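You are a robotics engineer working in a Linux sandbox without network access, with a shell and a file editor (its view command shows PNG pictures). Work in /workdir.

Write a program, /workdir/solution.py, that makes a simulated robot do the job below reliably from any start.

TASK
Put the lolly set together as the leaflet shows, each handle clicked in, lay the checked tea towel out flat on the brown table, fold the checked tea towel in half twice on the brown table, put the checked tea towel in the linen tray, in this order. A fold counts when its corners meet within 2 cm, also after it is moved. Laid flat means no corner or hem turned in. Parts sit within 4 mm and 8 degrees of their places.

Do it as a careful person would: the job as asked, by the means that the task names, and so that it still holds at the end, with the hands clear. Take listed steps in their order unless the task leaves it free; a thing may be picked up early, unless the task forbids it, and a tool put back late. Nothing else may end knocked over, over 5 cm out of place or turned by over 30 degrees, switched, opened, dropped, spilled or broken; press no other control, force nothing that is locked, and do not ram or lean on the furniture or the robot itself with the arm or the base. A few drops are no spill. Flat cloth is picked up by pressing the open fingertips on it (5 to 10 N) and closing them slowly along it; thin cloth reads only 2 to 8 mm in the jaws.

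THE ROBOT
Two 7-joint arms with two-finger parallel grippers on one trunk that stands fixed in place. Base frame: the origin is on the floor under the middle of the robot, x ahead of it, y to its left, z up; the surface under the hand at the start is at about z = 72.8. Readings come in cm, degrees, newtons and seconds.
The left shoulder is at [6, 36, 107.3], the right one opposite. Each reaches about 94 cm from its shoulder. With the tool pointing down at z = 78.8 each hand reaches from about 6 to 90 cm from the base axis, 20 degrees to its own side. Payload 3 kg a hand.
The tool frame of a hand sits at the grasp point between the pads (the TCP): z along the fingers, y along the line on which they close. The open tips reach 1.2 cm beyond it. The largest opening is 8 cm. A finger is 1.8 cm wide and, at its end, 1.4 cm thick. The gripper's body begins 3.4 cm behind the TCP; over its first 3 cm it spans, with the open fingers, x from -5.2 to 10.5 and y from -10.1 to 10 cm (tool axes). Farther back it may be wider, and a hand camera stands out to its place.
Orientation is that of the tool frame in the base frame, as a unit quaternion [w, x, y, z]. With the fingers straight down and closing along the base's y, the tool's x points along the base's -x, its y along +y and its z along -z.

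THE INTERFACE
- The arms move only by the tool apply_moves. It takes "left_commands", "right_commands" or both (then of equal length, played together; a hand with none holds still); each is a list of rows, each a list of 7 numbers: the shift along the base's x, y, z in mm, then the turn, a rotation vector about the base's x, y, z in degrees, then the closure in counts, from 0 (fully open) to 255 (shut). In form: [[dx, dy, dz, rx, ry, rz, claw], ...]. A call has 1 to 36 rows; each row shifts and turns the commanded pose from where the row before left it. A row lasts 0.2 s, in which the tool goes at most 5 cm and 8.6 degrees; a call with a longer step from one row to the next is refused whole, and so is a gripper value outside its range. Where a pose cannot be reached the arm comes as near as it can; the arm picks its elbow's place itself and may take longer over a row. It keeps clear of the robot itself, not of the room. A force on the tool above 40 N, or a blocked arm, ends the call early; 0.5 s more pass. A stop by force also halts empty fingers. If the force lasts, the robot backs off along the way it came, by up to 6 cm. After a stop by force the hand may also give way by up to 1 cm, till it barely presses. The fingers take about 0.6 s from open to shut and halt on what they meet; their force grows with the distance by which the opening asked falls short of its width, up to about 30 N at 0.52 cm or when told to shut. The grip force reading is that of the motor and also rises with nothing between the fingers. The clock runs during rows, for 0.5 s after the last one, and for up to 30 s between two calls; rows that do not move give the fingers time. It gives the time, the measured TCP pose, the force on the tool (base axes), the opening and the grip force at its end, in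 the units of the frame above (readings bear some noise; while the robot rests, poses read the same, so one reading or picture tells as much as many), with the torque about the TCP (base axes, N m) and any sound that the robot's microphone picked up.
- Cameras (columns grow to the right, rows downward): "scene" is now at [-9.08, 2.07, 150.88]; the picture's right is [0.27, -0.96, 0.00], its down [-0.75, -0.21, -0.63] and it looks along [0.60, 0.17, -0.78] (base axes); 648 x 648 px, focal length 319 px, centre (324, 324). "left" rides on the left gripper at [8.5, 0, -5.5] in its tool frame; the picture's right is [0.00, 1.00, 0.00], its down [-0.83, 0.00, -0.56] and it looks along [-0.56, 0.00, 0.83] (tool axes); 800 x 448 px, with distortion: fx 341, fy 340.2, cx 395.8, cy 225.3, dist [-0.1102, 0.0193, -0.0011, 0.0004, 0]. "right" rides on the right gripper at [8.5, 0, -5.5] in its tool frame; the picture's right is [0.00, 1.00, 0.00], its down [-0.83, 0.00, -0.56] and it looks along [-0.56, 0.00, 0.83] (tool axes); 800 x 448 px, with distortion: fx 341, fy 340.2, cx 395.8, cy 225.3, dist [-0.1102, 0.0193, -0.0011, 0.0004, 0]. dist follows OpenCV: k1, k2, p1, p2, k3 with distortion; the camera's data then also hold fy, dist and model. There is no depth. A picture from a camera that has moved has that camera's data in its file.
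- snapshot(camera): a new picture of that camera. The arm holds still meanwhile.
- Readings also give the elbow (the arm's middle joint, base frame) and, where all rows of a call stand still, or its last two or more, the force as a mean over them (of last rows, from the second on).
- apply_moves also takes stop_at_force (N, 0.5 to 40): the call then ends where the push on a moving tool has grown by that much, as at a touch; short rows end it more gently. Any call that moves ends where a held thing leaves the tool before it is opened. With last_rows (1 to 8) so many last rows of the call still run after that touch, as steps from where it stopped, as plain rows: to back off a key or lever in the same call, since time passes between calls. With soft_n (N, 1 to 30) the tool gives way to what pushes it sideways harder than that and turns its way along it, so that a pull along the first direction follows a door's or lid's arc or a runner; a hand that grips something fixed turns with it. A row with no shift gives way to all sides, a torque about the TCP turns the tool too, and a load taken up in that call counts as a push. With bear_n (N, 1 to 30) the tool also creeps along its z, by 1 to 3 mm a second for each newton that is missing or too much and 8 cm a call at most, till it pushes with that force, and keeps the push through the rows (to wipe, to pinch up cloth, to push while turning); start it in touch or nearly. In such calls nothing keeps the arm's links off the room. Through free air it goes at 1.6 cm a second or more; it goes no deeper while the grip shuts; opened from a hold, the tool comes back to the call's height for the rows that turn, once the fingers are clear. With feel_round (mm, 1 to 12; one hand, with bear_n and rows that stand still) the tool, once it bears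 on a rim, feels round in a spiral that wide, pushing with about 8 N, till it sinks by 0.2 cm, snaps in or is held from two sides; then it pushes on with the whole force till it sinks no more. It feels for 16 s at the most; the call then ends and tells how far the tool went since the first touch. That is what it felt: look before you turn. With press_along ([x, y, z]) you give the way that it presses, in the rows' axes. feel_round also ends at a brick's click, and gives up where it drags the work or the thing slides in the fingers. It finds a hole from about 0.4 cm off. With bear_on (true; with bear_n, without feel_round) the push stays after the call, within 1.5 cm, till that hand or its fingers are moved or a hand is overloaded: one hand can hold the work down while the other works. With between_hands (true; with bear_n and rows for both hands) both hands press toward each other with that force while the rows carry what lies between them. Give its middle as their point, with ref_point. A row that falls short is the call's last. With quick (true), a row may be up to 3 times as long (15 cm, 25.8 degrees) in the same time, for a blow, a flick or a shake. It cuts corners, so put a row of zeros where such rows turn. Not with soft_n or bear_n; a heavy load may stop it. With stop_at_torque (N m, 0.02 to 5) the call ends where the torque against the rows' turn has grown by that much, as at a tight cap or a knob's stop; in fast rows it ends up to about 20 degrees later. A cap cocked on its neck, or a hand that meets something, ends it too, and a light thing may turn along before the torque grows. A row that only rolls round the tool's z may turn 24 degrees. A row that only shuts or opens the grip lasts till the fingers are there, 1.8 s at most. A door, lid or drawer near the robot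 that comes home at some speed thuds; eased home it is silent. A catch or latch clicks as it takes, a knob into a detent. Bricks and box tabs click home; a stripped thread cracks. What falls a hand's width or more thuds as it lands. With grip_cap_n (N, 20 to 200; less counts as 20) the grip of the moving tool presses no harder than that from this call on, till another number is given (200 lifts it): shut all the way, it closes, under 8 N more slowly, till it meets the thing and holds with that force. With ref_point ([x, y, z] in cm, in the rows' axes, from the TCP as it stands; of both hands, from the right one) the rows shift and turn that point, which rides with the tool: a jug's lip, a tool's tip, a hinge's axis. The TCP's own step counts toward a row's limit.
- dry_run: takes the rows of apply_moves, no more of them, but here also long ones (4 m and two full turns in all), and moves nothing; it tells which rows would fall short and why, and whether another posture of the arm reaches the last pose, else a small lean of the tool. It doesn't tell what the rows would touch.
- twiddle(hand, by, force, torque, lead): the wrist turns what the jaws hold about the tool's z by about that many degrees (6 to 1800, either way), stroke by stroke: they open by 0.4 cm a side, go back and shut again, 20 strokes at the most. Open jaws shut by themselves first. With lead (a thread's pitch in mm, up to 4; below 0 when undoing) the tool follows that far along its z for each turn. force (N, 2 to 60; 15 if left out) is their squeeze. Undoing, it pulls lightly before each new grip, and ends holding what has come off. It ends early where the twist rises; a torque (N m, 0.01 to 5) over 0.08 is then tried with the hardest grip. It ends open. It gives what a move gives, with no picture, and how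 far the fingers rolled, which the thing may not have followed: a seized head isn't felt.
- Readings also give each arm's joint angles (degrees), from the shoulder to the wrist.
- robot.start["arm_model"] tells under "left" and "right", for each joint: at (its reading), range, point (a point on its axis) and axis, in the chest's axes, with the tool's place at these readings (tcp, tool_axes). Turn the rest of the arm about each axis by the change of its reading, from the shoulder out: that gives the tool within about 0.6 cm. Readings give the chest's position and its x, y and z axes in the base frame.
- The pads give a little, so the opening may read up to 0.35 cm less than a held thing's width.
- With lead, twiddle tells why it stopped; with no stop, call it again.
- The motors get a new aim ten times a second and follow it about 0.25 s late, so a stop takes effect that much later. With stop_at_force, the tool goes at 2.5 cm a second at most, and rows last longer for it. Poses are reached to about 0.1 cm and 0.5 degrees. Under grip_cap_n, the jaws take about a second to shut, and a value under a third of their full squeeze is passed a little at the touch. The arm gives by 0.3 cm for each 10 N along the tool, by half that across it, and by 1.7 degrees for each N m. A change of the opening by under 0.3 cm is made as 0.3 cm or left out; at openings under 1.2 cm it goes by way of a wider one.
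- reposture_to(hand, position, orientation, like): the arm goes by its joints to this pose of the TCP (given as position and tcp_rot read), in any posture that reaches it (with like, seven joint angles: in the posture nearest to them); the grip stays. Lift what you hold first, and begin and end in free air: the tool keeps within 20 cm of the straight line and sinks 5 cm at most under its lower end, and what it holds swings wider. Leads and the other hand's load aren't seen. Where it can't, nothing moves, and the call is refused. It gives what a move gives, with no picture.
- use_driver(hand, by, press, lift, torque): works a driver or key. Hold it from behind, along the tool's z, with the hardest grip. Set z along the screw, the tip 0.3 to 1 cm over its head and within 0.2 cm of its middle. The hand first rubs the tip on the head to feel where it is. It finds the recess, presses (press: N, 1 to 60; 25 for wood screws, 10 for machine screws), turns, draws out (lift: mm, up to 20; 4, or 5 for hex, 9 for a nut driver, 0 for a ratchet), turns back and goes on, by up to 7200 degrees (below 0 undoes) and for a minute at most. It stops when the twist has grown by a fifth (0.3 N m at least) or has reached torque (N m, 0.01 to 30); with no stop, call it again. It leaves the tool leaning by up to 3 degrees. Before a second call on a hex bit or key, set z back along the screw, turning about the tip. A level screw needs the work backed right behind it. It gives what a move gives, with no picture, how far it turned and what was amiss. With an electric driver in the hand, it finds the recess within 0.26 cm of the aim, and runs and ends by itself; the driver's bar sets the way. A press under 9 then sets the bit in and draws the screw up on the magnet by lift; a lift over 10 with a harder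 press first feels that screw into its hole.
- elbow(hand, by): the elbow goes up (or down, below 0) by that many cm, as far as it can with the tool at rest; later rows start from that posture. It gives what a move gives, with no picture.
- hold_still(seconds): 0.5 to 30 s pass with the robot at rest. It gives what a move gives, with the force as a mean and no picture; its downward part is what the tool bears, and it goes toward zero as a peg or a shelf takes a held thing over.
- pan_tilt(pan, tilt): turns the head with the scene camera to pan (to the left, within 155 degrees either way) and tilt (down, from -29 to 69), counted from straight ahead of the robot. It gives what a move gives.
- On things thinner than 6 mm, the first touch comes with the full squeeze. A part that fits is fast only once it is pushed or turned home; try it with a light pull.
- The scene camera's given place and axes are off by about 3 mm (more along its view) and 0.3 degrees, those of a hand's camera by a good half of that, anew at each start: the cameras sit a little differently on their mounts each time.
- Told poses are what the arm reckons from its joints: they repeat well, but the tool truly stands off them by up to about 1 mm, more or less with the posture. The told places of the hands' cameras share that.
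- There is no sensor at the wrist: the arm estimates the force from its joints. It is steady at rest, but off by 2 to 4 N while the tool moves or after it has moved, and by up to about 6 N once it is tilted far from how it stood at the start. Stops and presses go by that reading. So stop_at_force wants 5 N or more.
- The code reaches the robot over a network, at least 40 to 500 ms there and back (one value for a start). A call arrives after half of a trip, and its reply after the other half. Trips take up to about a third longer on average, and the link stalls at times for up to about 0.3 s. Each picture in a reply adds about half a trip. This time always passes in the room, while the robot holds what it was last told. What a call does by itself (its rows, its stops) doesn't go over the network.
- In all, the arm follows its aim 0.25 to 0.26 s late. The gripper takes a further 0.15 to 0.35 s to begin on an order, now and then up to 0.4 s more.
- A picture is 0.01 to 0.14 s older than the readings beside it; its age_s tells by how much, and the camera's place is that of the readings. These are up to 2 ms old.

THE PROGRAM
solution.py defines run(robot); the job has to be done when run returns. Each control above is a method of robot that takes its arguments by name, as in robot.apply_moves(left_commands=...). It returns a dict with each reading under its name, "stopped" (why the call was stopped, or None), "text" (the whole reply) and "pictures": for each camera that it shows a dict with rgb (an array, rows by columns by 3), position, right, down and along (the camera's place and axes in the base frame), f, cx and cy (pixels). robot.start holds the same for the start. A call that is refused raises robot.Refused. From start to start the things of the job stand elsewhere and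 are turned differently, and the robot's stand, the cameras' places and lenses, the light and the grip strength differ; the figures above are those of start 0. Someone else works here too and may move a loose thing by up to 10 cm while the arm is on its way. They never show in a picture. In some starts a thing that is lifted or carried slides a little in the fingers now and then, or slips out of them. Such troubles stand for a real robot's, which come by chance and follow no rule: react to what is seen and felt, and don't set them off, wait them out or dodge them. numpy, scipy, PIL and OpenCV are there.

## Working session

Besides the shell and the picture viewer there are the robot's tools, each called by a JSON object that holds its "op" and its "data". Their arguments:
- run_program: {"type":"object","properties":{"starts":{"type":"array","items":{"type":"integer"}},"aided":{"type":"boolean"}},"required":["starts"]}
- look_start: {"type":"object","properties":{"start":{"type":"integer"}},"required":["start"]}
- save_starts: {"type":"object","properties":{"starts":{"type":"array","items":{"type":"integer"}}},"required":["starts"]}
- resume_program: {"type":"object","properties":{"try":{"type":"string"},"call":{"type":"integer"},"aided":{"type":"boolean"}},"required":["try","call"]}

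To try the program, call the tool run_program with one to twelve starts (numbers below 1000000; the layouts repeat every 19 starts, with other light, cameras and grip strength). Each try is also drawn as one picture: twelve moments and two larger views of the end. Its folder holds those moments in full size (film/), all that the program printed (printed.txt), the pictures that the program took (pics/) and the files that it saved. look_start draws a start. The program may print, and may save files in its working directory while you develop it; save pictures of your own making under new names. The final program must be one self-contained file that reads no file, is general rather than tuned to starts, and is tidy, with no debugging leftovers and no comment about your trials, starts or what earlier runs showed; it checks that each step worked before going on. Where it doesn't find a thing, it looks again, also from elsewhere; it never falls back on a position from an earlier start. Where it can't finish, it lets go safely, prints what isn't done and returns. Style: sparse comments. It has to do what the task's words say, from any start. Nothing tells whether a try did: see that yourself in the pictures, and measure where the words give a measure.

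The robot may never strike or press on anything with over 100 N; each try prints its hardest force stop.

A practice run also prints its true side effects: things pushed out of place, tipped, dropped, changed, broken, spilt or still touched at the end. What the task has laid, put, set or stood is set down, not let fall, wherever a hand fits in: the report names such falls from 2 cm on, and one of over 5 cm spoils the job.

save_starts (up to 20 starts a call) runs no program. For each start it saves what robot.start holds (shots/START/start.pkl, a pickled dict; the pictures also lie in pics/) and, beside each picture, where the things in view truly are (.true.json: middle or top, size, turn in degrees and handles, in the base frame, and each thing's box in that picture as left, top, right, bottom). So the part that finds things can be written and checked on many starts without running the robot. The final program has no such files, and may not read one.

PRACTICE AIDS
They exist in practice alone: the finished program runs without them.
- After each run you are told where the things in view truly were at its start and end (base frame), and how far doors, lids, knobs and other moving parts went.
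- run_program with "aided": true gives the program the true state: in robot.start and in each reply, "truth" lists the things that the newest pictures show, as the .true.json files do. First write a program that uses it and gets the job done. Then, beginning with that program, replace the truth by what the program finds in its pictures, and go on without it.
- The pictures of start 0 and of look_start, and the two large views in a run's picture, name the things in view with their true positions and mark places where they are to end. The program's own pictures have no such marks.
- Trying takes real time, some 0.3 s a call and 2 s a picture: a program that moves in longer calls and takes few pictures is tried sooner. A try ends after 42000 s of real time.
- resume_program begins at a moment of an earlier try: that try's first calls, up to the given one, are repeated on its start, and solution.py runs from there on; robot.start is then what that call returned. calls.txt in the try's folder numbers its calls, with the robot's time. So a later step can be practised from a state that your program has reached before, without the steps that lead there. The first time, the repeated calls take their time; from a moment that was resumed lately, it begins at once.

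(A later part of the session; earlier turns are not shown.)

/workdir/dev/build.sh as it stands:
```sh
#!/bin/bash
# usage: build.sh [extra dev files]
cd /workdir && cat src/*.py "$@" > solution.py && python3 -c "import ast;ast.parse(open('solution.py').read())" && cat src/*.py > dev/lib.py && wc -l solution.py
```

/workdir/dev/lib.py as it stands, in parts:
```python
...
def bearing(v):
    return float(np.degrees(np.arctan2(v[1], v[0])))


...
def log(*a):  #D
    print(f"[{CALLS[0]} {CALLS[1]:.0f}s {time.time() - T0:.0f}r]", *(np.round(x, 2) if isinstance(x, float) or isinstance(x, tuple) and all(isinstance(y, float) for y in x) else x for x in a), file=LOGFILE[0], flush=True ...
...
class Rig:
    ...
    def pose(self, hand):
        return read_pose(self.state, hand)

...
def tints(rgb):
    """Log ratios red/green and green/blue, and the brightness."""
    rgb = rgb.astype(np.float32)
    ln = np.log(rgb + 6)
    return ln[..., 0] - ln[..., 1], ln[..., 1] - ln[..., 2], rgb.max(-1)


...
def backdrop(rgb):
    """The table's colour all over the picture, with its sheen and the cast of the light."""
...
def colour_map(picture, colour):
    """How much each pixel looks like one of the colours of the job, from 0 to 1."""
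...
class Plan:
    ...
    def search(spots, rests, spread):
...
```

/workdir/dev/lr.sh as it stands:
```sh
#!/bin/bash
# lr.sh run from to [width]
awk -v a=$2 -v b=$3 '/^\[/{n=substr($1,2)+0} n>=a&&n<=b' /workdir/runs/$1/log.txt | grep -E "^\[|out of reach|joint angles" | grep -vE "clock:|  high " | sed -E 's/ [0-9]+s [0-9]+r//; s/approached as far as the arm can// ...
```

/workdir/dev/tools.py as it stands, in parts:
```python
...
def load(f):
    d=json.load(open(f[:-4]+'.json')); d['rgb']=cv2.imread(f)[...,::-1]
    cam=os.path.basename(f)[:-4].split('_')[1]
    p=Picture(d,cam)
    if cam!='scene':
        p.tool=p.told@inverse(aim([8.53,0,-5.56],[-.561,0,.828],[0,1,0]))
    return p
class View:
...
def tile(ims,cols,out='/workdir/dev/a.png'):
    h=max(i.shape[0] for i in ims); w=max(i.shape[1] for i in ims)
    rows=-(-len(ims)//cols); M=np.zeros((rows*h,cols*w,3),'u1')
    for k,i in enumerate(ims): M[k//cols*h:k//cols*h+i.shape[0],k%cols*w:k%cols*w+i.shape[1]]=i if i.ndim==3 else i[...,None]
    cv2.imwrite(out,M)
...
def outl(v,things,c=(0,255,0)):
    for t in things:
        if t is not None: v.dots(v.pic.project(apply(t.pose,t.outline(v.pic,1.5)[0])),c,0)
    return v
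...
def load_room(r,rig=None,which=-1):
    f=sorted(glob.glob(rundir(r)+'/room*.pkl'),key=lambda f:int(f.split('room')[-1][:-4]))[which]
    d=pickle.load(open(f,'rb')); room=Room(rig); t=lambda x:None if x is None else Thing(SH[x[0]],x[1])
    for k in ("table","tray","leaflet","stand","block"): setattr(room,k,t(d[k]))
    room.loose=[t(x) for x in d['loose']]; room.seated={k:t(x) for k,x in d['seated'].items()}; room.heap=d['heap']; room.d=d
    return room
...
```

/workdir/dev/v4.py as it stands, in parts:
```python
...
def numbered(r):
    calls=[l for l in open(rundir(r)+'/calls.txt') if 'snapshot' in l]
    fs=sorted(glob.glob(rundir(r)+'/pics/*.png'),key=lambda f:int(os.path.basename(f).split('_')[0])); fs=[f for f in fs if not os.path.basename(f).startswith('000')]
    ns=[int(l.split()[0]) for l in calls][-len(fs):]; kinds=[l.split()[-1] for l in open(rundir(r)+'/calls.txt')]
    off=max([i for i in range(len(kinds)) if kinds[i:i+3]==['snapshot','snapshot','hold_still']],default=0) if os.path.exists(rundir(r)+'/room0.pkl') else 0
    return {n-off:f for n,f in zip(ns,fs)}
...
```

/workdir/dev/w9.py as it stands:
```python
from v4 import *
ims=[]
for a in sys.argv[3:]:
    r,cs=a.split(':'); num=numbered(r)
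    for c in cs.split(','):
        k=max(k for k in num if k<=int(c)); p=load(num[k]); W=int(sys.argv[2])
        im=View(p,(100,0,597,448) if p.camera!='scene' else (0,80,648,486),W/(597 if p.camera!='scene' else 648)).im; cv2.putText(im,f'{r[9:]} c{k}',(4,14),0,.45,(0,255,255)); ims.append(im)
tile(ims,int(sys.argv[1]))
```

View /workdir/dev/a.png

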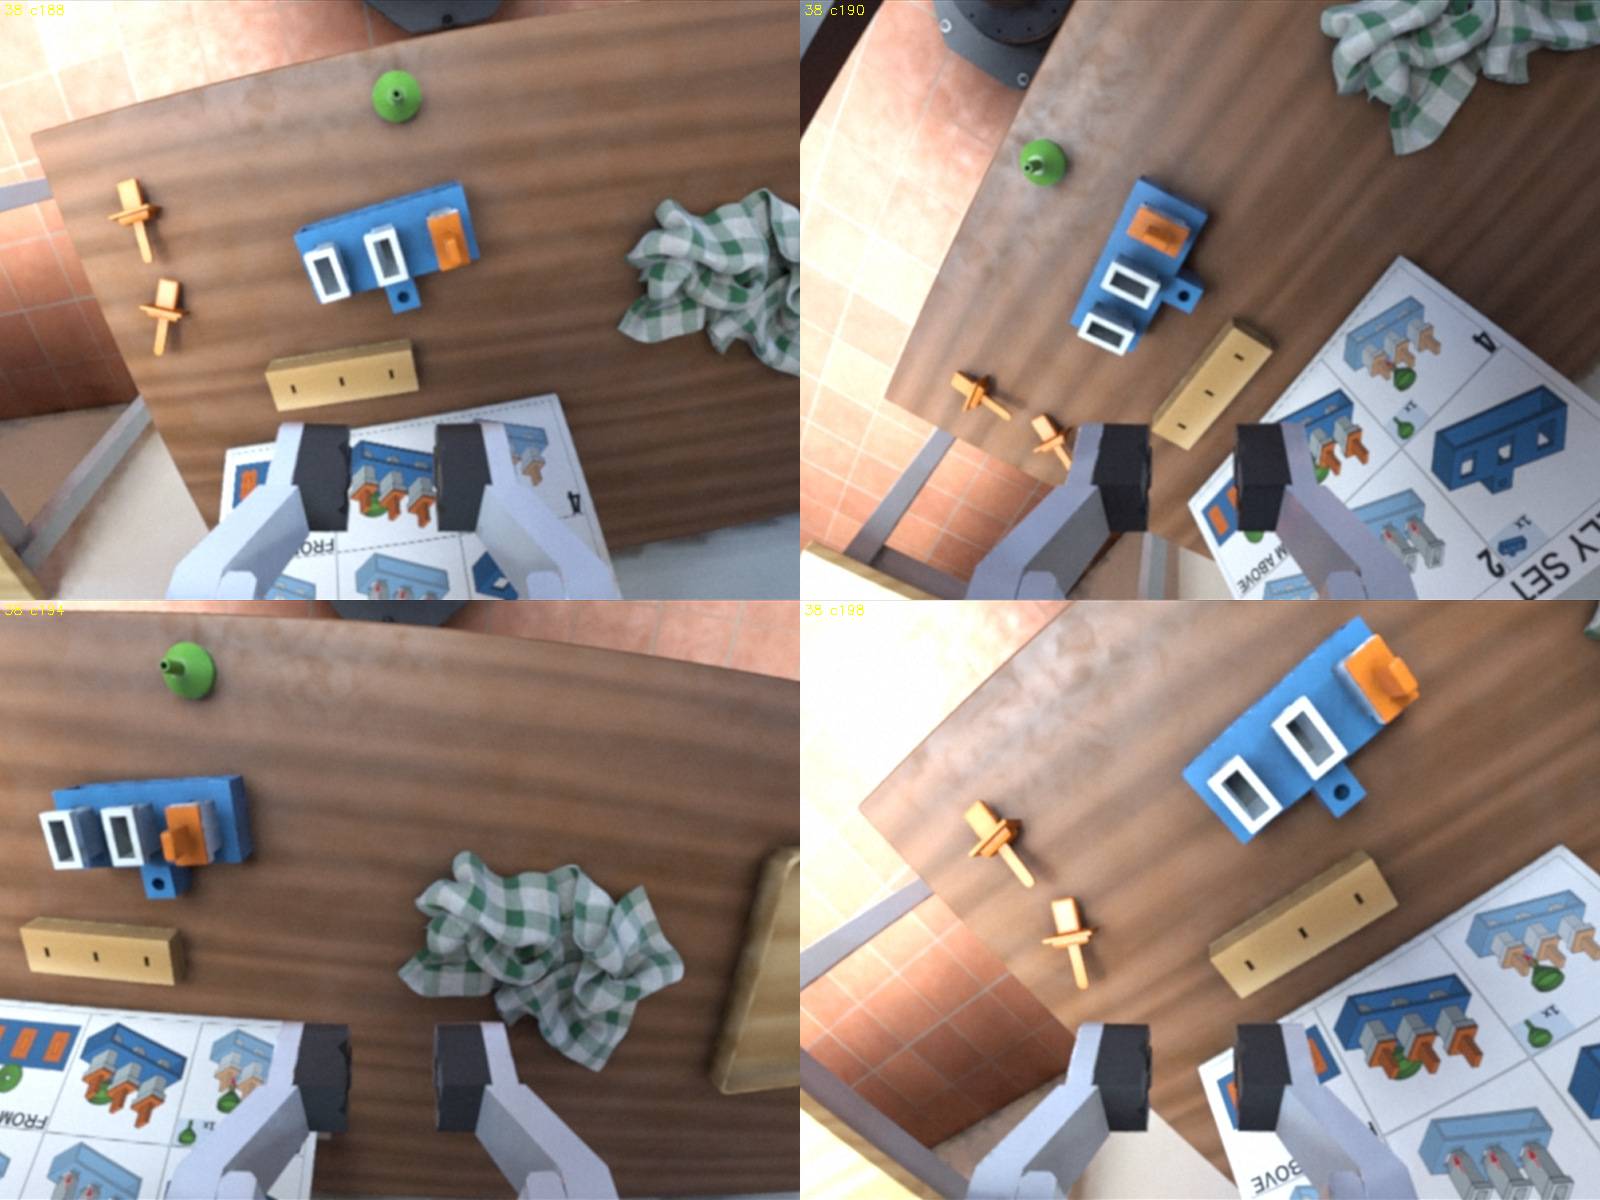

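```bash
cd /workdir/dev; ./build.sh; cat > t1.py <<'E'
from v4 import *
for r in ['111_start38','111_start47']:
    for w in (0,1,-1):
        room=load_room(r,which=w); print(r,room.table.middle,bearing(room.table.pose[:3,0]))
r='111_start38'; num=numbered(r); room=load_room(r,which=0)
ps=[(k,load(f)) for k,f in num.items() if 'scene' in f][:2]
ims=[]
for k,p in ps:
    v=View(p); outl(v,[room.table]); ims.append(v.im); print(k)
tile(ims,2)
E
python3 t1.py; grep -n "find_table" -B12 -A25 ../src/18_room.py
```

```text
2804 solution.py
111_start38 [66.26 24.4  72.35] 11.25
111_start38 [66.26 24.4  72.35] 11.25
111_start38 [66.26 24.4  72.35] 11.25
111_start47 [77.25 -0.51 72.05] -0.7500000000000001
111_start47 [77.25 -0.51 72.05] -0.7500000000000001
111_start47 [77.25 -0.51 72.05] -0.7500000000000001
12
184
237-            for hand in HANDS:
238-                pictures[hand].append(self.rig.look(hand))
239-        for hand in HANDS:
240-            error, share = calibrate_mount(pictures[hand])
241-            log("mount", error[:3, 3], share)  #D
242-            if share > 0.4:
243-                self.rig.mount_errors[hand] = error
244-
245-    def find_furniture(self):
246-        for pan, tilt in ((0, 45), (15, 40), (-15, 50)):
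247-            self.rig.turn_head(pan, tilt)
248-            picture = self.rig.look("scene")
249:            self.table = self.table or find_table(picture, self.z)
250-            if self.table:
251-                self.tray = self.tray or find_tray(picture, self.table)
252-                self.leaflet = self.leaflet or find_leaflet(picture, self.table)
253-                self.heap = find_heap(picture, self.table)
254-            if self.tray and self.leaflet:
255-                return
256-        if self.table is None:
257-            raise Failure("the table was not found")
258-
259-    def feel_table(self, pictures):
260-        """Finds the table's height by a touch where the pictures show it bare."""
261-        plan, rig = Plan(self.table.pose, (0, 48), (-63, 10), 0.5), self.rig
262-        bare = np.max([plan.lay(p, colour_map(p, "brown")) for p in pictures], 0) > 0.5
263-        bare &= np.max([plan.lay(p, colour_map(p, c)) for p in pictures for c in ("orange", "green", "blue")], 0) < 0.5
264-        taken = plan.points[morph(~bare, cv2.MORPH_OPEN, 1)]
265-        spots, rim, free = self.free_spots((40, 68), (-60, 10))
266-        free = np.min([free, cKDTree(taken).query(spots)[0], 2 * rim], 0)
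267-        tools = [down(spots[k] + TIP * Z, yaw) for k in np.argsort(-free)[:12] for yaw in (0, 30, -30, 60, -60, 90)]
268-        points, rig.asked["right"] = np.vstack([self.obstacles(), taken + 6 * Z]), 1.5
269-        touch = max((tool for tool, slack in zip(tools, rig.arms["right"].solve([shifted(t, 16 * Z) for t in tools])[1])
270-                     if slack > 8), key=lambda tool: clearance(hand_parts(tool, 1.5), points), default=tools[0])
271-        self.travel({"right": shifted(touch, 16 * Z)})
272-        rig.move("right", shifted(touch, 2.5 * Z), speed=0.5, stop_at_force=8)
273-        if not rig.probe("right", shifted(touch, -2.5 * Z), 0.2, 6) or not rig.is_at("right", touch, 2.4):
274-            raise Failure("the table is not where it was seen")
```

View /workdir/dev/a.png

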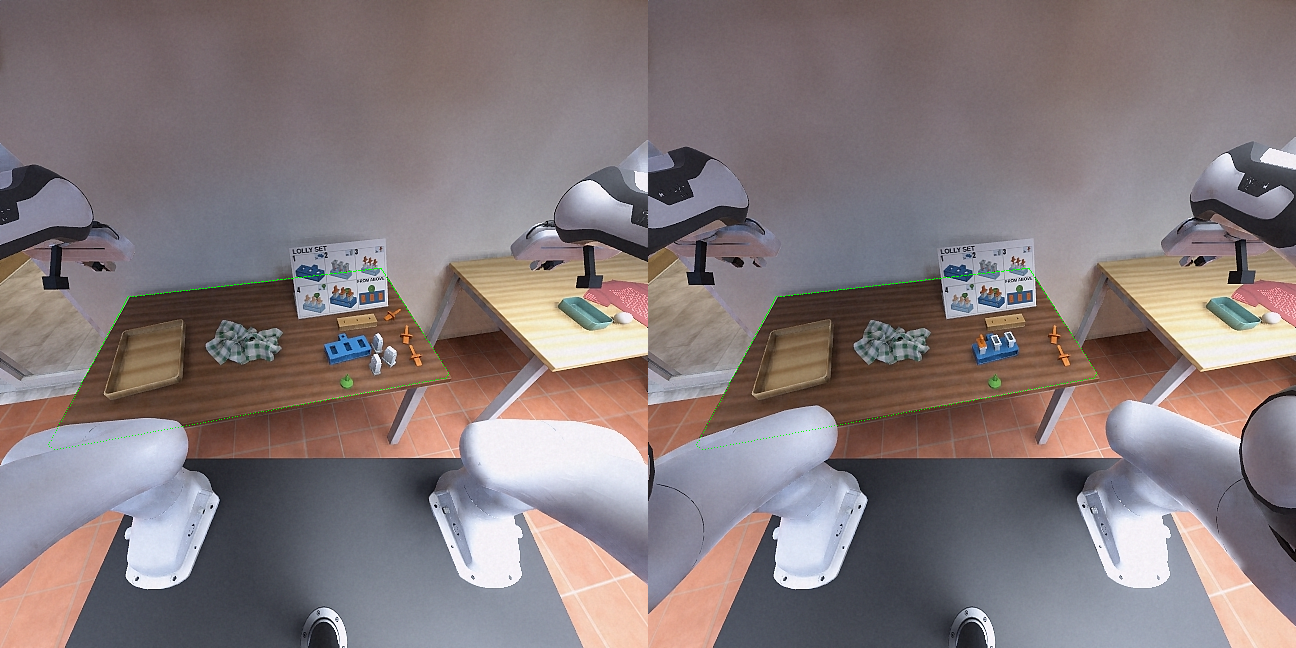

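```bash
cd /workdir/dev; cat > t2.py <<'E'
from v4 import *
ims=[]
for a in sys.argv[2:]:
  r,cs=a.split(':'); num=numbered(r)
  for c in cs.split(','):
    k=max(k for k in num if k<=int(c)); p=load(num[k])
    m=colour_map(p,sys.argv[1])
    im=cv2.resize(p.rgb[...,::-1].copy(),None,fx=.6,fy=.6,interpolation=cv2.INTER_AREA); cv2.putText(im,f'{r[9:]} c{k}',(4,14),0,.45,(0,255,255))
    ims+= [im,cv2.resize((m*255).astype('u1'),None,fx=.6,fy=.6,interpolation=cv2.INTER_AREA)]
tile(ims,4)
E
python3 t2.py orange 111_start38:188,190,198,202 111_start47:232,231,306,308
```

```text
(no output)
```

View /workdir/dev/a.png

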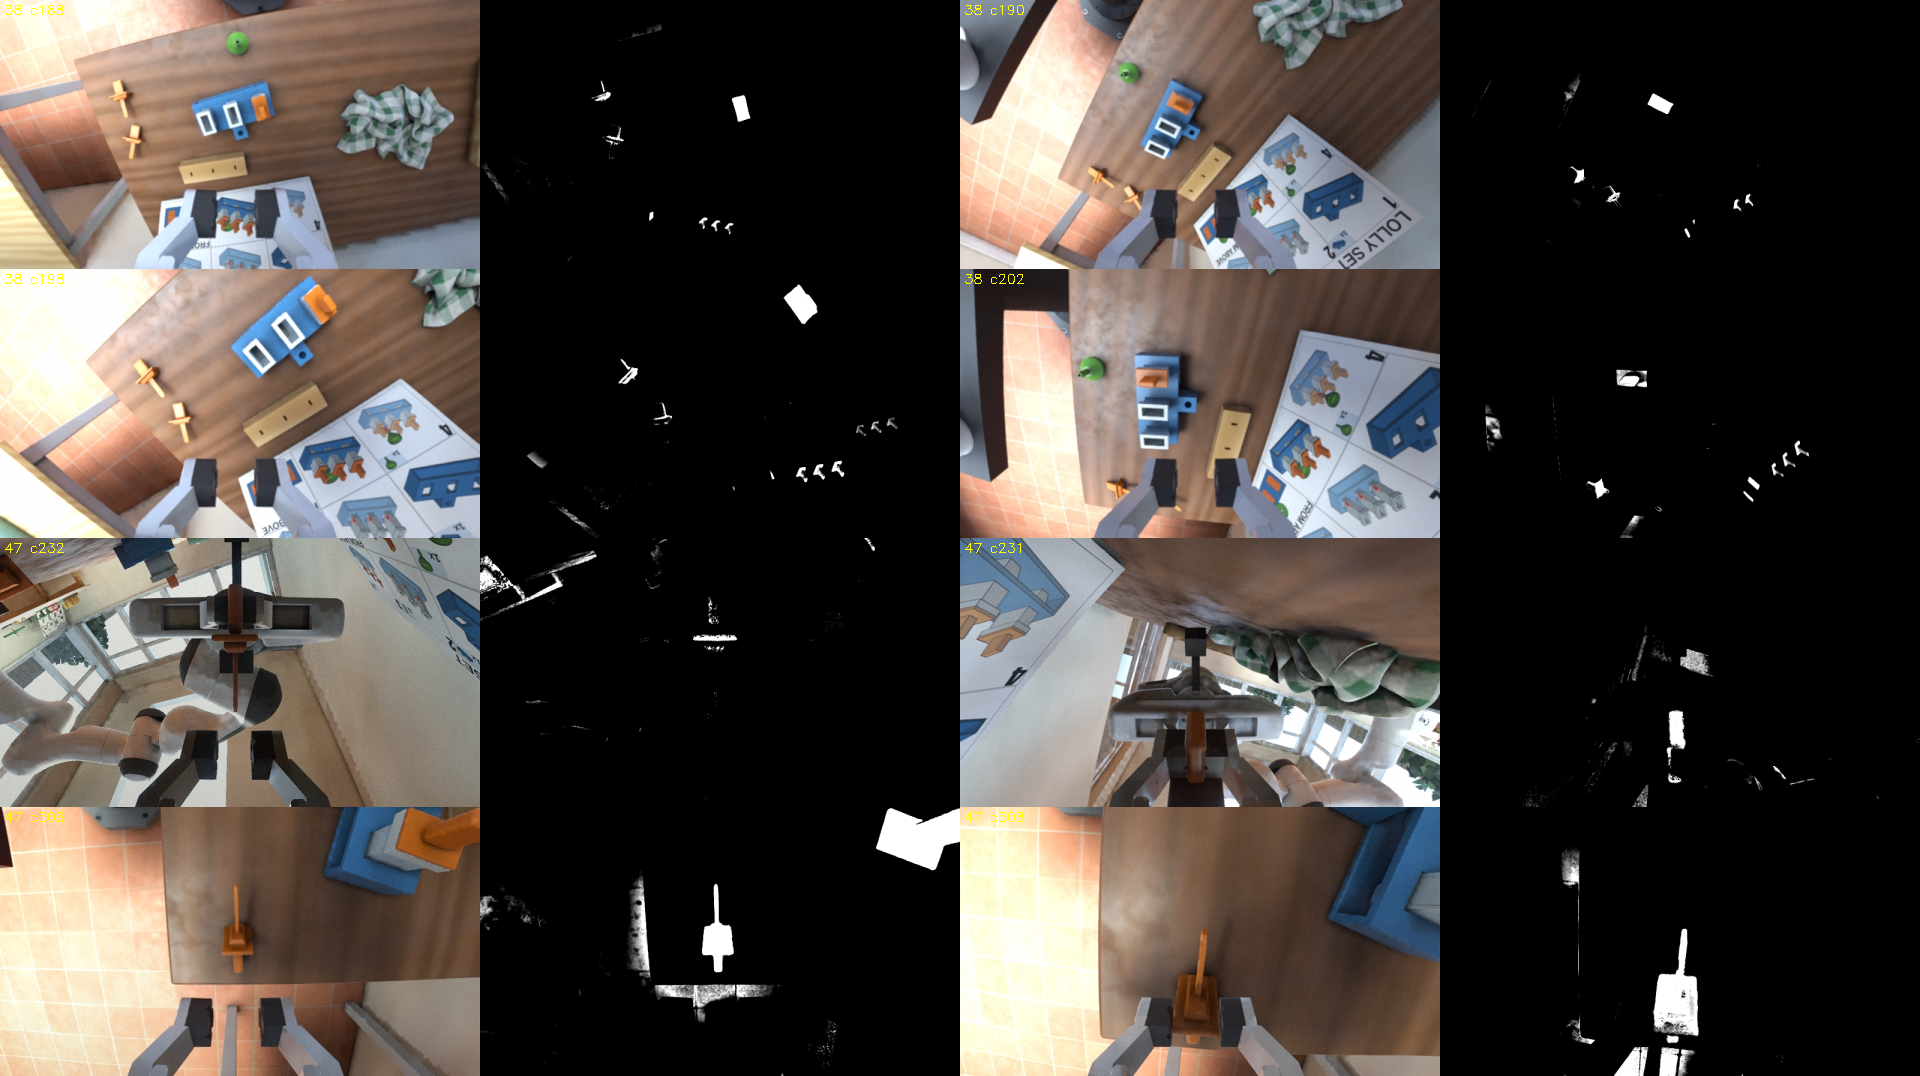

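```bash
cd /workdir/dev; cat > t3.py <<'E'
from v4 import *
def show(r,c,pts):
    num=numbered(r); p=load(num[c]); rgb=cv2.GaussianBlur(p.rgb,(0,0),.6); bd=backdrop(p.rgb)
    a,b,l=tints(rgb); a0,b0,l0=tints(bd)
    for x,y in pts:
        x,y=int(x/.6),int(y/.6); print(r,c,(x,y),rgb[y,x],bd[y,x].round(),'a,b %.2f %.2f  a0,b0 %.2f %.2f lighter %.2f'%(a[y,x],b[y,x],a0[y,x],b0[y,x],np.log((l[y,x]+6)/(l0[y,x]+6))))
show('111_start38',188,[(119,86),(125,110),(135,131),(132,152),(150,110),(215,170),(40,40),(100,150)])
show('111_start38',198,[(142,368-269),(163,391-269),(180,410-269),(184,435-269),(200,400-269),(285,415-269),(130,450-269)])
show('111_start47',232,[(235,600-538),(235,620-538),(235,638-538),(235,647-538),(235,680-538),(235,700-538),(200,680-538),(280,600-538)])
show('111_start47',231,[(236,720-538),(236,740-538),(236,760-538),(236,775-538),(340,570-538)])
E
python3 t3.py; python3 w9.py 2 800 111_start47:231,232,306,197
```

```text
111_start38 188 (198, 143) [254 248 191] [200. 162. 137.] a,b 0.02 0.25  a0,b0 0.21 0.16 lighter 0.23
111_start38 188 (208, 183) [255 239 181] [189. 148. 121.] a,b 0.06 0.27  a0,b0 0.24 0.20 lighter 0.29
111_start38 188 (225, 218) [255 253 208] [177. 136. 108.] a,b 0.01 0.19  a0,b0 0.25 0.22 lighter 0.36
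111_start38 188 (220, 253) [255 219 151] [170. 129. 101.] a,b 0.15 0.36  a0,b0 0.26 0.23 lighter 0.39
111_start38 188 (250, 183) [174 136 112] [176. 138. 114.] a,b 0.24 0.19  a0,b0 0.23 0.19 lighter -0.01
111_start38 188 (358, 283) [197 165 113] [127.  98.  78.] a,b 0.17 0.36  a0,b0 0.25 0.21 lighter 0.43
111_start38 188 (66, 66) [255 254 228] [216. 180. 154.] a,b 0.00 0.11  a0,b0 0.18 0.15 lighter 0.16
111_start38 188 (166, 250) [125  81  64] [178. 134. 107.] a,b 0.41 0.22  a0,b0 0.28 0.22 lighter -0.34
111_start38 198 (236, 165) [254 253 187] [214. 179. 159.] a,b 0.00 0.29  a0,b0 0.17 0.11 lighter 0.17
111_start38 198 (271, 203) [195 151 114] [197. 158. 134.] a,b 0.25 0.27  a0,b0 0.21 0.16 lighter -0.01
111_start38 198 (300, 235) [255 255 235] [185. 145. 118.] a,b 0.00 0.08  a0,b0 0.24 0.19 lighter 0.31
111_start38 198 (306, 276) [255 237 175] [181. 138. 110.] a,b 0.07 0.29  a0,b0 0.26 0.22 lighter 0.33
111_start38 198 (333, 218) [174 136 114] [175. 137. 113.] a,b 0.24 0.17  a0,b0 0.24 0.18 lighter -0.00
111_start38 198 (475, 243) [155 126  88] [113.  87.  71.] a,b 0.20 0.34  a0,b0 0.24 0.20 lighter 0.30
111_start38 198 (216, 301) [177 117  94] [215. 157. 128.] a,b 0.40 0.21  a0,b0 0.31 0.19 lighter -0.19
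111_start47 232 (391, 103) [59 30 20] [101.  84.  70.] a,b 0.59 0.33  a0,b0 0.18 0.16 lighter -0.50
111_start47 232 (391, 136) [51 24 14] [90. 73. 60.] a,b 0.64 0.41  a0,b0 0.20 0.17 lighter -0.52
111_start47 232 (391, 166) [59 31 11] [90. 73. 60.] a,b 0.56 0.78  a0,b0 0.20 0.18 lighter -0.39
111_start47 232 (391, 181) [58 32 20] [92. 74. 61.] a,b 0.52 0.38  a0,b0 0.20 0.18 lighter -0.43
111_start47 232 (391, 236) [59 34 25] [98. 81. 71.] a,b 0.49 0.25  a0,b0 0.17 0.13 lighter -0.47
111_start47 232 (391, 270) [64 37 28] [112.  93.  81.] a,b 0.49 0.23  a0,b0 0.17 0.13 lighter -0.52
111_start47 232 (333, 236) [119 117 117] [120. 101.  85.] a,b 0.02 0.00  a0,b0 0.17 0.16 lighter -0.01
111_start47 232 (466, 103) [52 47 44] [108.  90.  75.] a,b 0.09 0.06  a0,b0 0.16 0.18 lighter -0.67
111_start47 231 (393, 303) [69 33 17] [71. 55. 48.] a,b 0.65 0.53  a0,b0 0.22 0.13 lighter -0.02
111_start47 231 (393, 336) [68 35 16] [78. 59. 50.] a,b 0.59 0.62  a0,b0 0.26 0.15 lighter -0.13
111_start47 231 (393, 370) [93 68 58] [85. 65. 56.] a,b 0.29 0.15  a0,b0 0.25 0.13 lighter 0.08
111_start47 231 (393, 395) [60 31 20] [88. 70. 62.] a,b 0.58 0.35  a0,b0 0.22 0.10 lighter -0.35
111_start47 231 (566, 53) [114  86  71] [107.  84.  72.] a,b 0.27 0.18  a0,b0 0.23 0.14 lighter 0.06
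```

View /workdir/dev/a.png

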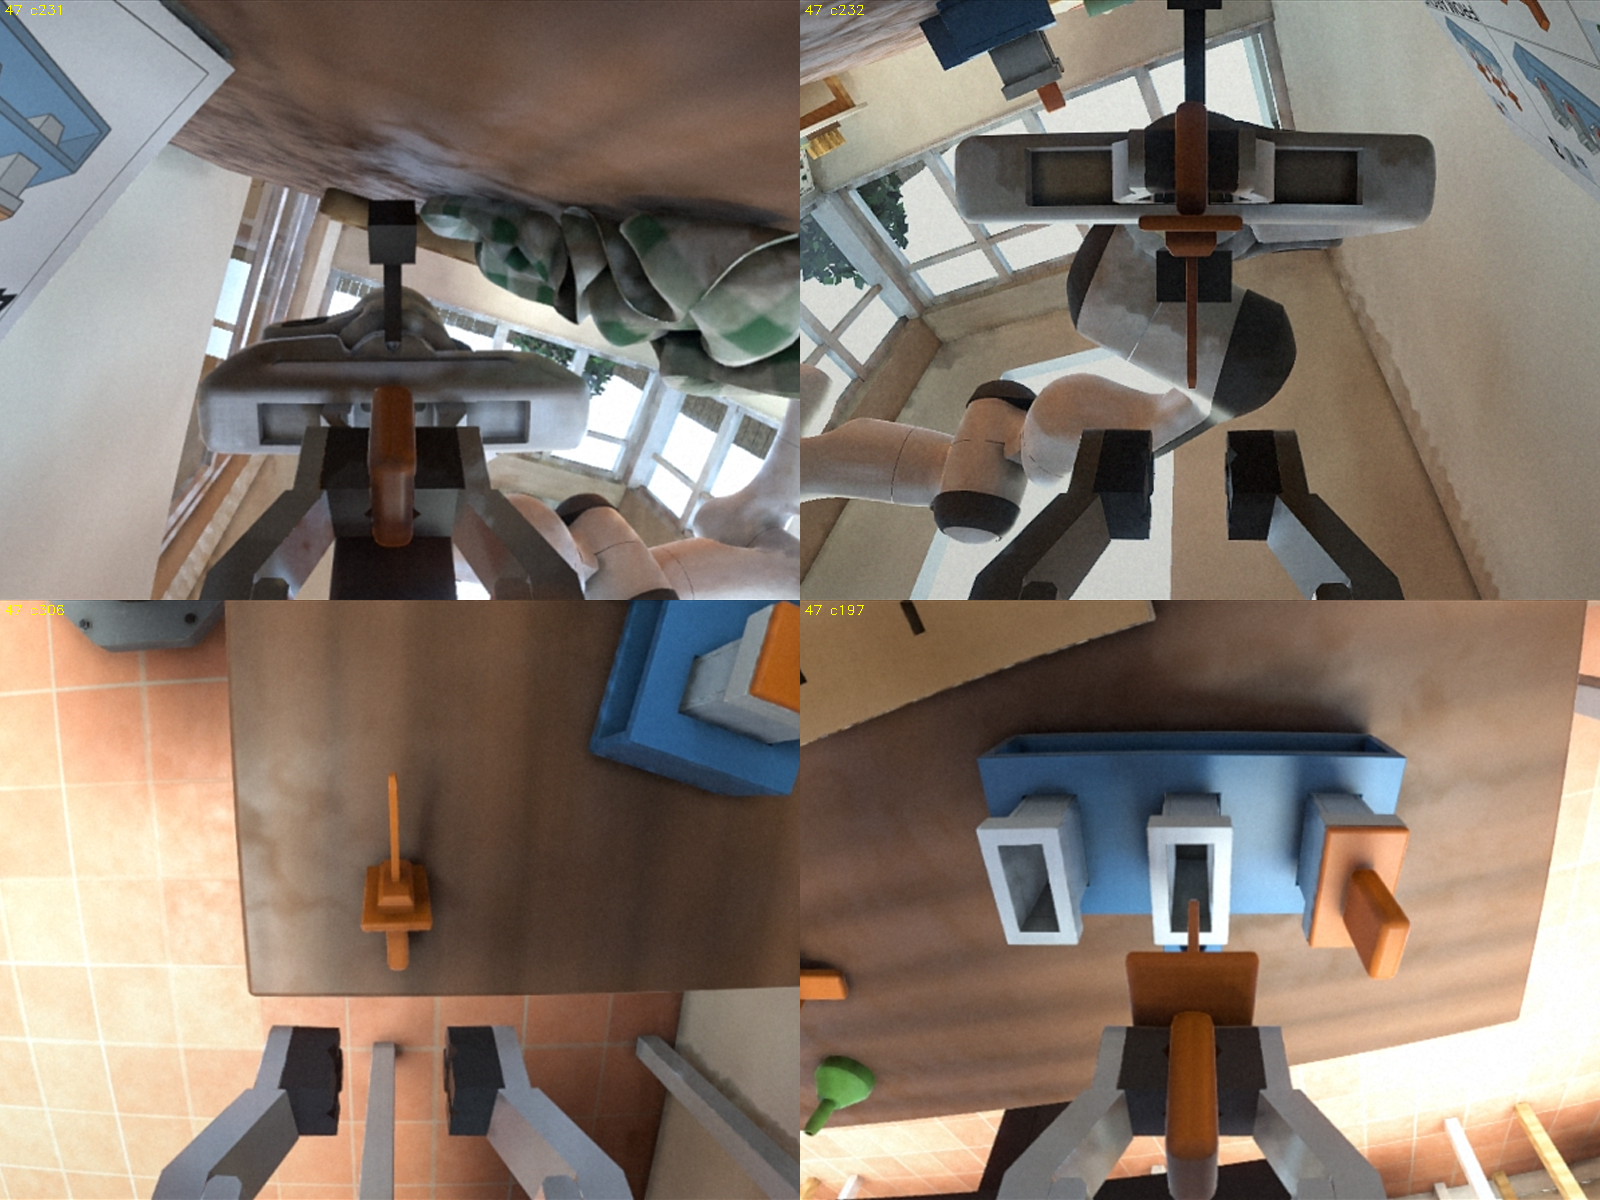

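```bash
cd /workdir; dev/lr.sh 111_start47 195 208 260; cat src/05_rig.py; cat runs/1[01]?_start*/log.txt | grep "pick look" | awk '{print int($6*10)/10}' | sort -n | uniq -c | tr '\n' ' '
```

```text
[195]   watch right 0.78 [-0.03 -0.01  0.  ] [ 0.22 -1.41  0.05]
[195]   stand 0.93 [ 0.04 -0.03  0.  ] 0.3
[197]   watch right 0.85 [ 0.08  0.   -0.11] [ 0.21 -5.14  0.17]
[197]   stand 0.93 [0.03 0.   0.  ] 0.01
[199]   in [0.02 0.04 0.27] [ 0.9 -0.5  0.8] False
[201] TROUBLE a handle did not click in
[206]   elbow right [  7.89 -13.56   4.81] [ 2.75 -5.45  0.67] [0.09 0.38]
[208]   put down right [ 50.71 -30.07  77.36] [ 50.76 -30.01  76.89] [-0.31 -0.83 -0.47]
class Rig:
    """The robot, driven by absolute poses."""

    def __init__(self, robot):
        self.robot = robot
        self.state = robot.start
        self.arms = {h: Arm(robot.start, h) for h in HANDS}
        self.asked = {h: OPEN for h in HANDS}
        self.mounts = {h: inverse(self.pose(h)) @ self.shoot(h).told for h in HANDS}
        self.mount_errors = {h: np.eye(4) for h in HANDS}

    def pose(self, hand):
        return read_pose(self.state, hand)

    def place(self, hand):
        return np.array(self.state[hand + "_position"], float)

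    def opening(self, hand):
        return float(self.state[hand + "_gripper_width"])

    def force(self, hand):
        return np.array(self.state[hand + "_wrist_force"], float)

    def heard(self, *sounds):
        return any(line.startswith("heard") and sound in line for line in self.state["text"].splitlines() for sound in sounds)

    def joints(self, hand):
        return np.array(self.state[hand + "_joint angles"], float)

    def shoot(self, camera):
        return Picture(self.robot.snapshot(camera=camera)["pictures"][camera], camera)

    def look(self, camera):
        picture = self.shoot(camera)
        if camera in HANDS:
            picture.tool, picture.opening = picture.told @ inverse(self.mounts[camera]), self.opening(camera)
            picture.pose = picture.told @ self.mount_errors[camera]
        return picture

    def row(self, hand, shift=(0, 0, 0), turn=(0, 0, 0)):
        claw = float(np.clip(255 * (1 - self.asked[hand] / OPEN), 0, 255))
        return [*(10.0 * float(s) for s in shift), *map(float, turn), claw]

    def send(self, rows, **options):
        self.state = self.robot.apply_moves(**{h + "_commands": r for h, r in rows.items()}, **options)
        return self.state["stopped"]

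    def play(self, tracks, widths=None, **options):
        """Runs through one pose a row for each hand, and one opening if given; returns why it stopped early, or None."""
        count = len(next(iter(tracks.values())))
        for first in range(0, count, 36):
            rows = {}
            for hand, track in tracks.items():
                now, rows[hand] = self.pose(hand), []
                for k, goal in enumerate(track[first:first + 36], first):
                    shift, turn = goal[:3, 3] - now[:3, 3], rotvec(goal[:3, :3] @ now[:3, :3].T)
                    share = 1 / max(1, norm(shift) / 4.95, norm(turn) / 8.55)
                    self.asked[hand] = widths[k] if widths else self.asked[hand]
                    rows[hand].append(self.row(hand, shift * share, turn * share))
                    now = blend(now, goal, share)
            stopped = self.send(rows, **options)
            if stopped:
                return stopped
        return None

    def move_both(self, goals, speed=4.0, turn=8.0, settle=1, smooth=1, **options):
        """Straight moves through each hand's list of poses, in step with each other, averaged over `smooth` rows."""
        ways = {h: [self.pose(h)] + (g if isinstance(g, list) else [g]) for h, g in goals.items()}
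        tracks = {h: [] for h in ways}
        for leg in range(len(next(iter(ways.values()))) - 1):
            spans = np.array([gap(way[leg], way[leg + 1]) for way in ways.values()])
            count = max(1, int(np.ceil((spans / [speed, turn]).max())))
            for hand, way in ways.items():
                tracks[hand] += [blend(way[leg], way[leg + 1], (k + 1) / count) for k in range(count)]
        for hand, way in ways.items():
            track = np.array(way[:1] * (smooth - 1) + tracks[hand] + way[-1:] * (settle + smooth - 1))
            tracks[hand] = [frame(track[k - smooth:k, :3, 3].mean(0), track[k - 1, :3, :3]) for k in range(smooth, len(track) + 1)]
        return self.play(tracks, **options)

    def move(self, hand, goal, **options):
        return self.move_both({hand: goal}, **options)

    def probe(self, hand, goal, speed, force):
        """Moves toward the goal until something stops the hand twice at one place; tells whether it did."""
        for _ in range(6):
            before = self.place(hand)
            if not self.move(hand, goal, speed=speed, stop_at_force=force):
                return False
            if norm(self.place(hand) - before) < 0.15:
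                break
            speed = min(speed, 0.16)
        return True

    def swing(self, ways, speed):
        """Follows each hand's poses, slowly where it sinks near the table, and ends in the posture of its last joints."""
        steps = np.array([[(*gap(a, b), (a[2, 3] - b[2, 3]) * (b[2, 3] < TABLE_HEIGHT + 16)) for a, b in zip(poses, poses[1:])]
                          for poses, _ in ways.values()])
        rows = np.concatenate([[0], np.cumsum((steps / [speed, 8.2, 1.5]).max((0, 2)) + 1e-6)])
        marks = np.interp(np.linspace(0, rows[-1], int(rows[-1]) + 2)[1:-1], rows, np.arange(len(rows)))
        stopped = self.play({h: [blend(*poses[int(m):int(m) + 2], m % 1) for m in marks] + [poses[-1]] * 2
                             for h, (poses, _) in ways.items()})
        for hand, (poses, joints) in ways.items():
            drift = np.diff(self.arms[hand].balls([self.joints(hand), joints[-1]]), axis=0)[0]
            if not stopped and (norm(drift).max() > 9 or not self.is_at(hand, poses[-1])):
                if self.place(hand)[2] > TABLE_HEIGHT + 20:
                    self.reposture(hand, poses[-1], joints[-1])
                elif drift[3, 2] > 1:
                    self.state = self.robot.elbow(hand=hand, by=float(drift[3, 2]))
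                    log("  elbow", hand, drift[3], np.diff(self.arms[hand].balls([self.joints(hand), joints[-1]]), axis=0)[0][3], gap(self.pose(hand), poses[-1]))  #D
        return stopped

    def is_at(self, hand, goal, within=0.5):
        shift, turn = gap(self.pose(hand), goal)
        return shift < within and turn < 6 * within

    def reposture(self, hand, goal, joints=None):
        log("  reposture", hand, self.joints(hand)) if joints is None else 0  #D
        joints = self.arms[hand].solve(goal)[0][0] if joints is None else joints
        x, y, z, w = Rotation.from_matrix(goal[:3, :3]).as_quat().tolist()
        try:
            self.state = self.robot.reposture_to(hand=hand, position=goal[:3, 3].tolist(),
                                                 orientation=[w, x, y, z], like=joints.tolist())
        except self.robot.Refused:
            if not self.is_at(hand, goal):
                raise Failure(f"the {hand} arm finds no way to its goal") from None

    def grip(self, hands, width, wait=1, **options):
        hands = [hands] if isinstance(hands, str) else list(hands)
        for hand in hands:
            self.asked[hand] = width
        self.send({h: [self.row(h)] * (1 + wait) for h in hands}, **options)
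        return self.opening(hands[0])

    def rest(self, seconds=0.5):
        self.state = self.robot.hold_still(seconds=seconds)

    def turn_head(self, pan, tilt):
        self.state = self.robot.pan_tilt(pan=float(pan), tilt=float(tilt))


     12 0      11 0.3      18 0.4      10 0.5      13 0.6      25 0.7      58 0.8     303 0.9      58 1 
```

```bash
cd /workdir; cat > dev/t4.py <<'E'
import re,glob,numpy as np
np.set_printoptions(precision=2,suppress=True,linewidth=200)
for f in sorted(glob.glob('/workdir/runs/1[01]?_start*/log.txt')):
    L=open(f).read().split('\n'); idx=None; out=[]; w=[]
    for i,l in enumerate(L):
        m=re.search(r'fill (\d)',l)
        if m: idx=int(m[1]); w=[]
        if 'watch left' in l: w=[]
        if 'watch right' in l: w.append([float(x) for x in re.findall(r'-?\d+\.\d*',l.split('watch right')[1])])
        if '   in [' in l and idx in (3,4,5):
            s=np.sum(w,0); z=float(re.findall(r'-?\d+\.\d*',l.split(' in ')[1])[2])
            n=int(l[1:].split()[0]); nx=next((x for x in L[i+1:] if x.startswith('[')),'[0 ')
            out.append('%5.1f/%.2f/%d%s'%(s[5],z,int(nx[1:].split()[0])-n,'!' if 'TROUBLE' in nx else ''))
    if out: print(f[14:-8].ljust(13),*out)
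E
python3 dev/t4.py | tail -36; sed -n 1,86p src/20_grasps.py | grep -n "SETTINGS" -A8 | head -30
```

```text
106_start1     -1.5/0.35/1  -1.9/0.45/1  -1.3/0.41/1
106_start17    -1.1/0.35/1  -0.5/0.35/1
106_start18    -0.8/0.44/1  -1.1/0.43/1  -1.0/0.54/1
106_start19    -0.9/0.43/1  -1.0/0.43/1  -0.6/0.41/1
106_start2     -1.5/0.32/1  -0.6/0.40/1  -0.5/0.42/1
106_start28    -0.5/0.42/1   5.9/0.37/1  -4.8/0.40/1
106_start29    -1.0/0.34/1  -1.2/0.38/1  -1.3/0.41/1
106_start30    -1.1/0.38/1  -0.7/0.42/1  -1.0/0.39/1
106_start35    -1.6/0.41/1  -4.3/0.39/1  -2.6/0.43/1
106_start4     -1.2/0.37/1  -1.3/0.36/1  -0.9/0.41/1
106_start7     -1.0/0.36/1  -1.0/0.42/1  -1.0/0.34/1
106_start8     -1.4/0.42/1  -1.2/0.41/1  -1.5/0.37/1
111_start17     0.1/0.40/1   0.2/0.31/1  -1.0/0.37/1
111_start22    -0.7/0.41/1  -0.7/0.45/1  -0.8/0.43/1
111_start24    -0.7/0.41/1  -0.7/0.43/1  -1.5/0.36/1
111_start25    -4.7/0.42/1  -1.4/0.37/1  -1.4/0.35/1
111_start31    -2.3/0.42/1  -1.8/0.40/1  -1.2/0.37/1
111_start32    -2.2/0.39/1   2.0/0.38/1  -0.0/0.35/1
111_start33    -0.6/0.40/1   1.0/0.29/1  -0.7/0.43/1
111_start34    -1.0/0.45/1  -3.7/0.37/1  -2.8/0.43/1
111_start38    -2.6/0.44/1
111_start47    -4.5/0.36/1  -6.5/0.27/2!  -1.3/0.43/1
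111_start48    -0.8/0.35/1  -1.0/0.39/1  -0.9/0.35/1
111_start49    -1.1/0.40/1  -0.9/0.35/1  -0.9/0.42/1
70:SETTINGS = {
71-    MOULD: grasps(MOULD, (0, 0, 6.9), -Z, X, 2.7) + grasps(MOULD, (0, 0, 6.9), -Z, Y, 4.7, cost=0.4),
72-    HANDLE: grasps(HANDLE, (0, 0, 6.5), -Z, X, 0.9) + grasps(HANDLE, (0, 0, 6.5), -Z, Y, 2.2, cost=0.4),
73-    FUNNEL: [g for g in grasps(FUNNEL, (0, 0, 5.0), -Z, X, 4.25, (14,)) if g.pose[2, 0] < 0],
74-}
75-
76-
77-def hand_gap(first, first_width, second, second_width):
78-    """Least room between two hands on one part, each coming and going with its jaws a little open."""
```

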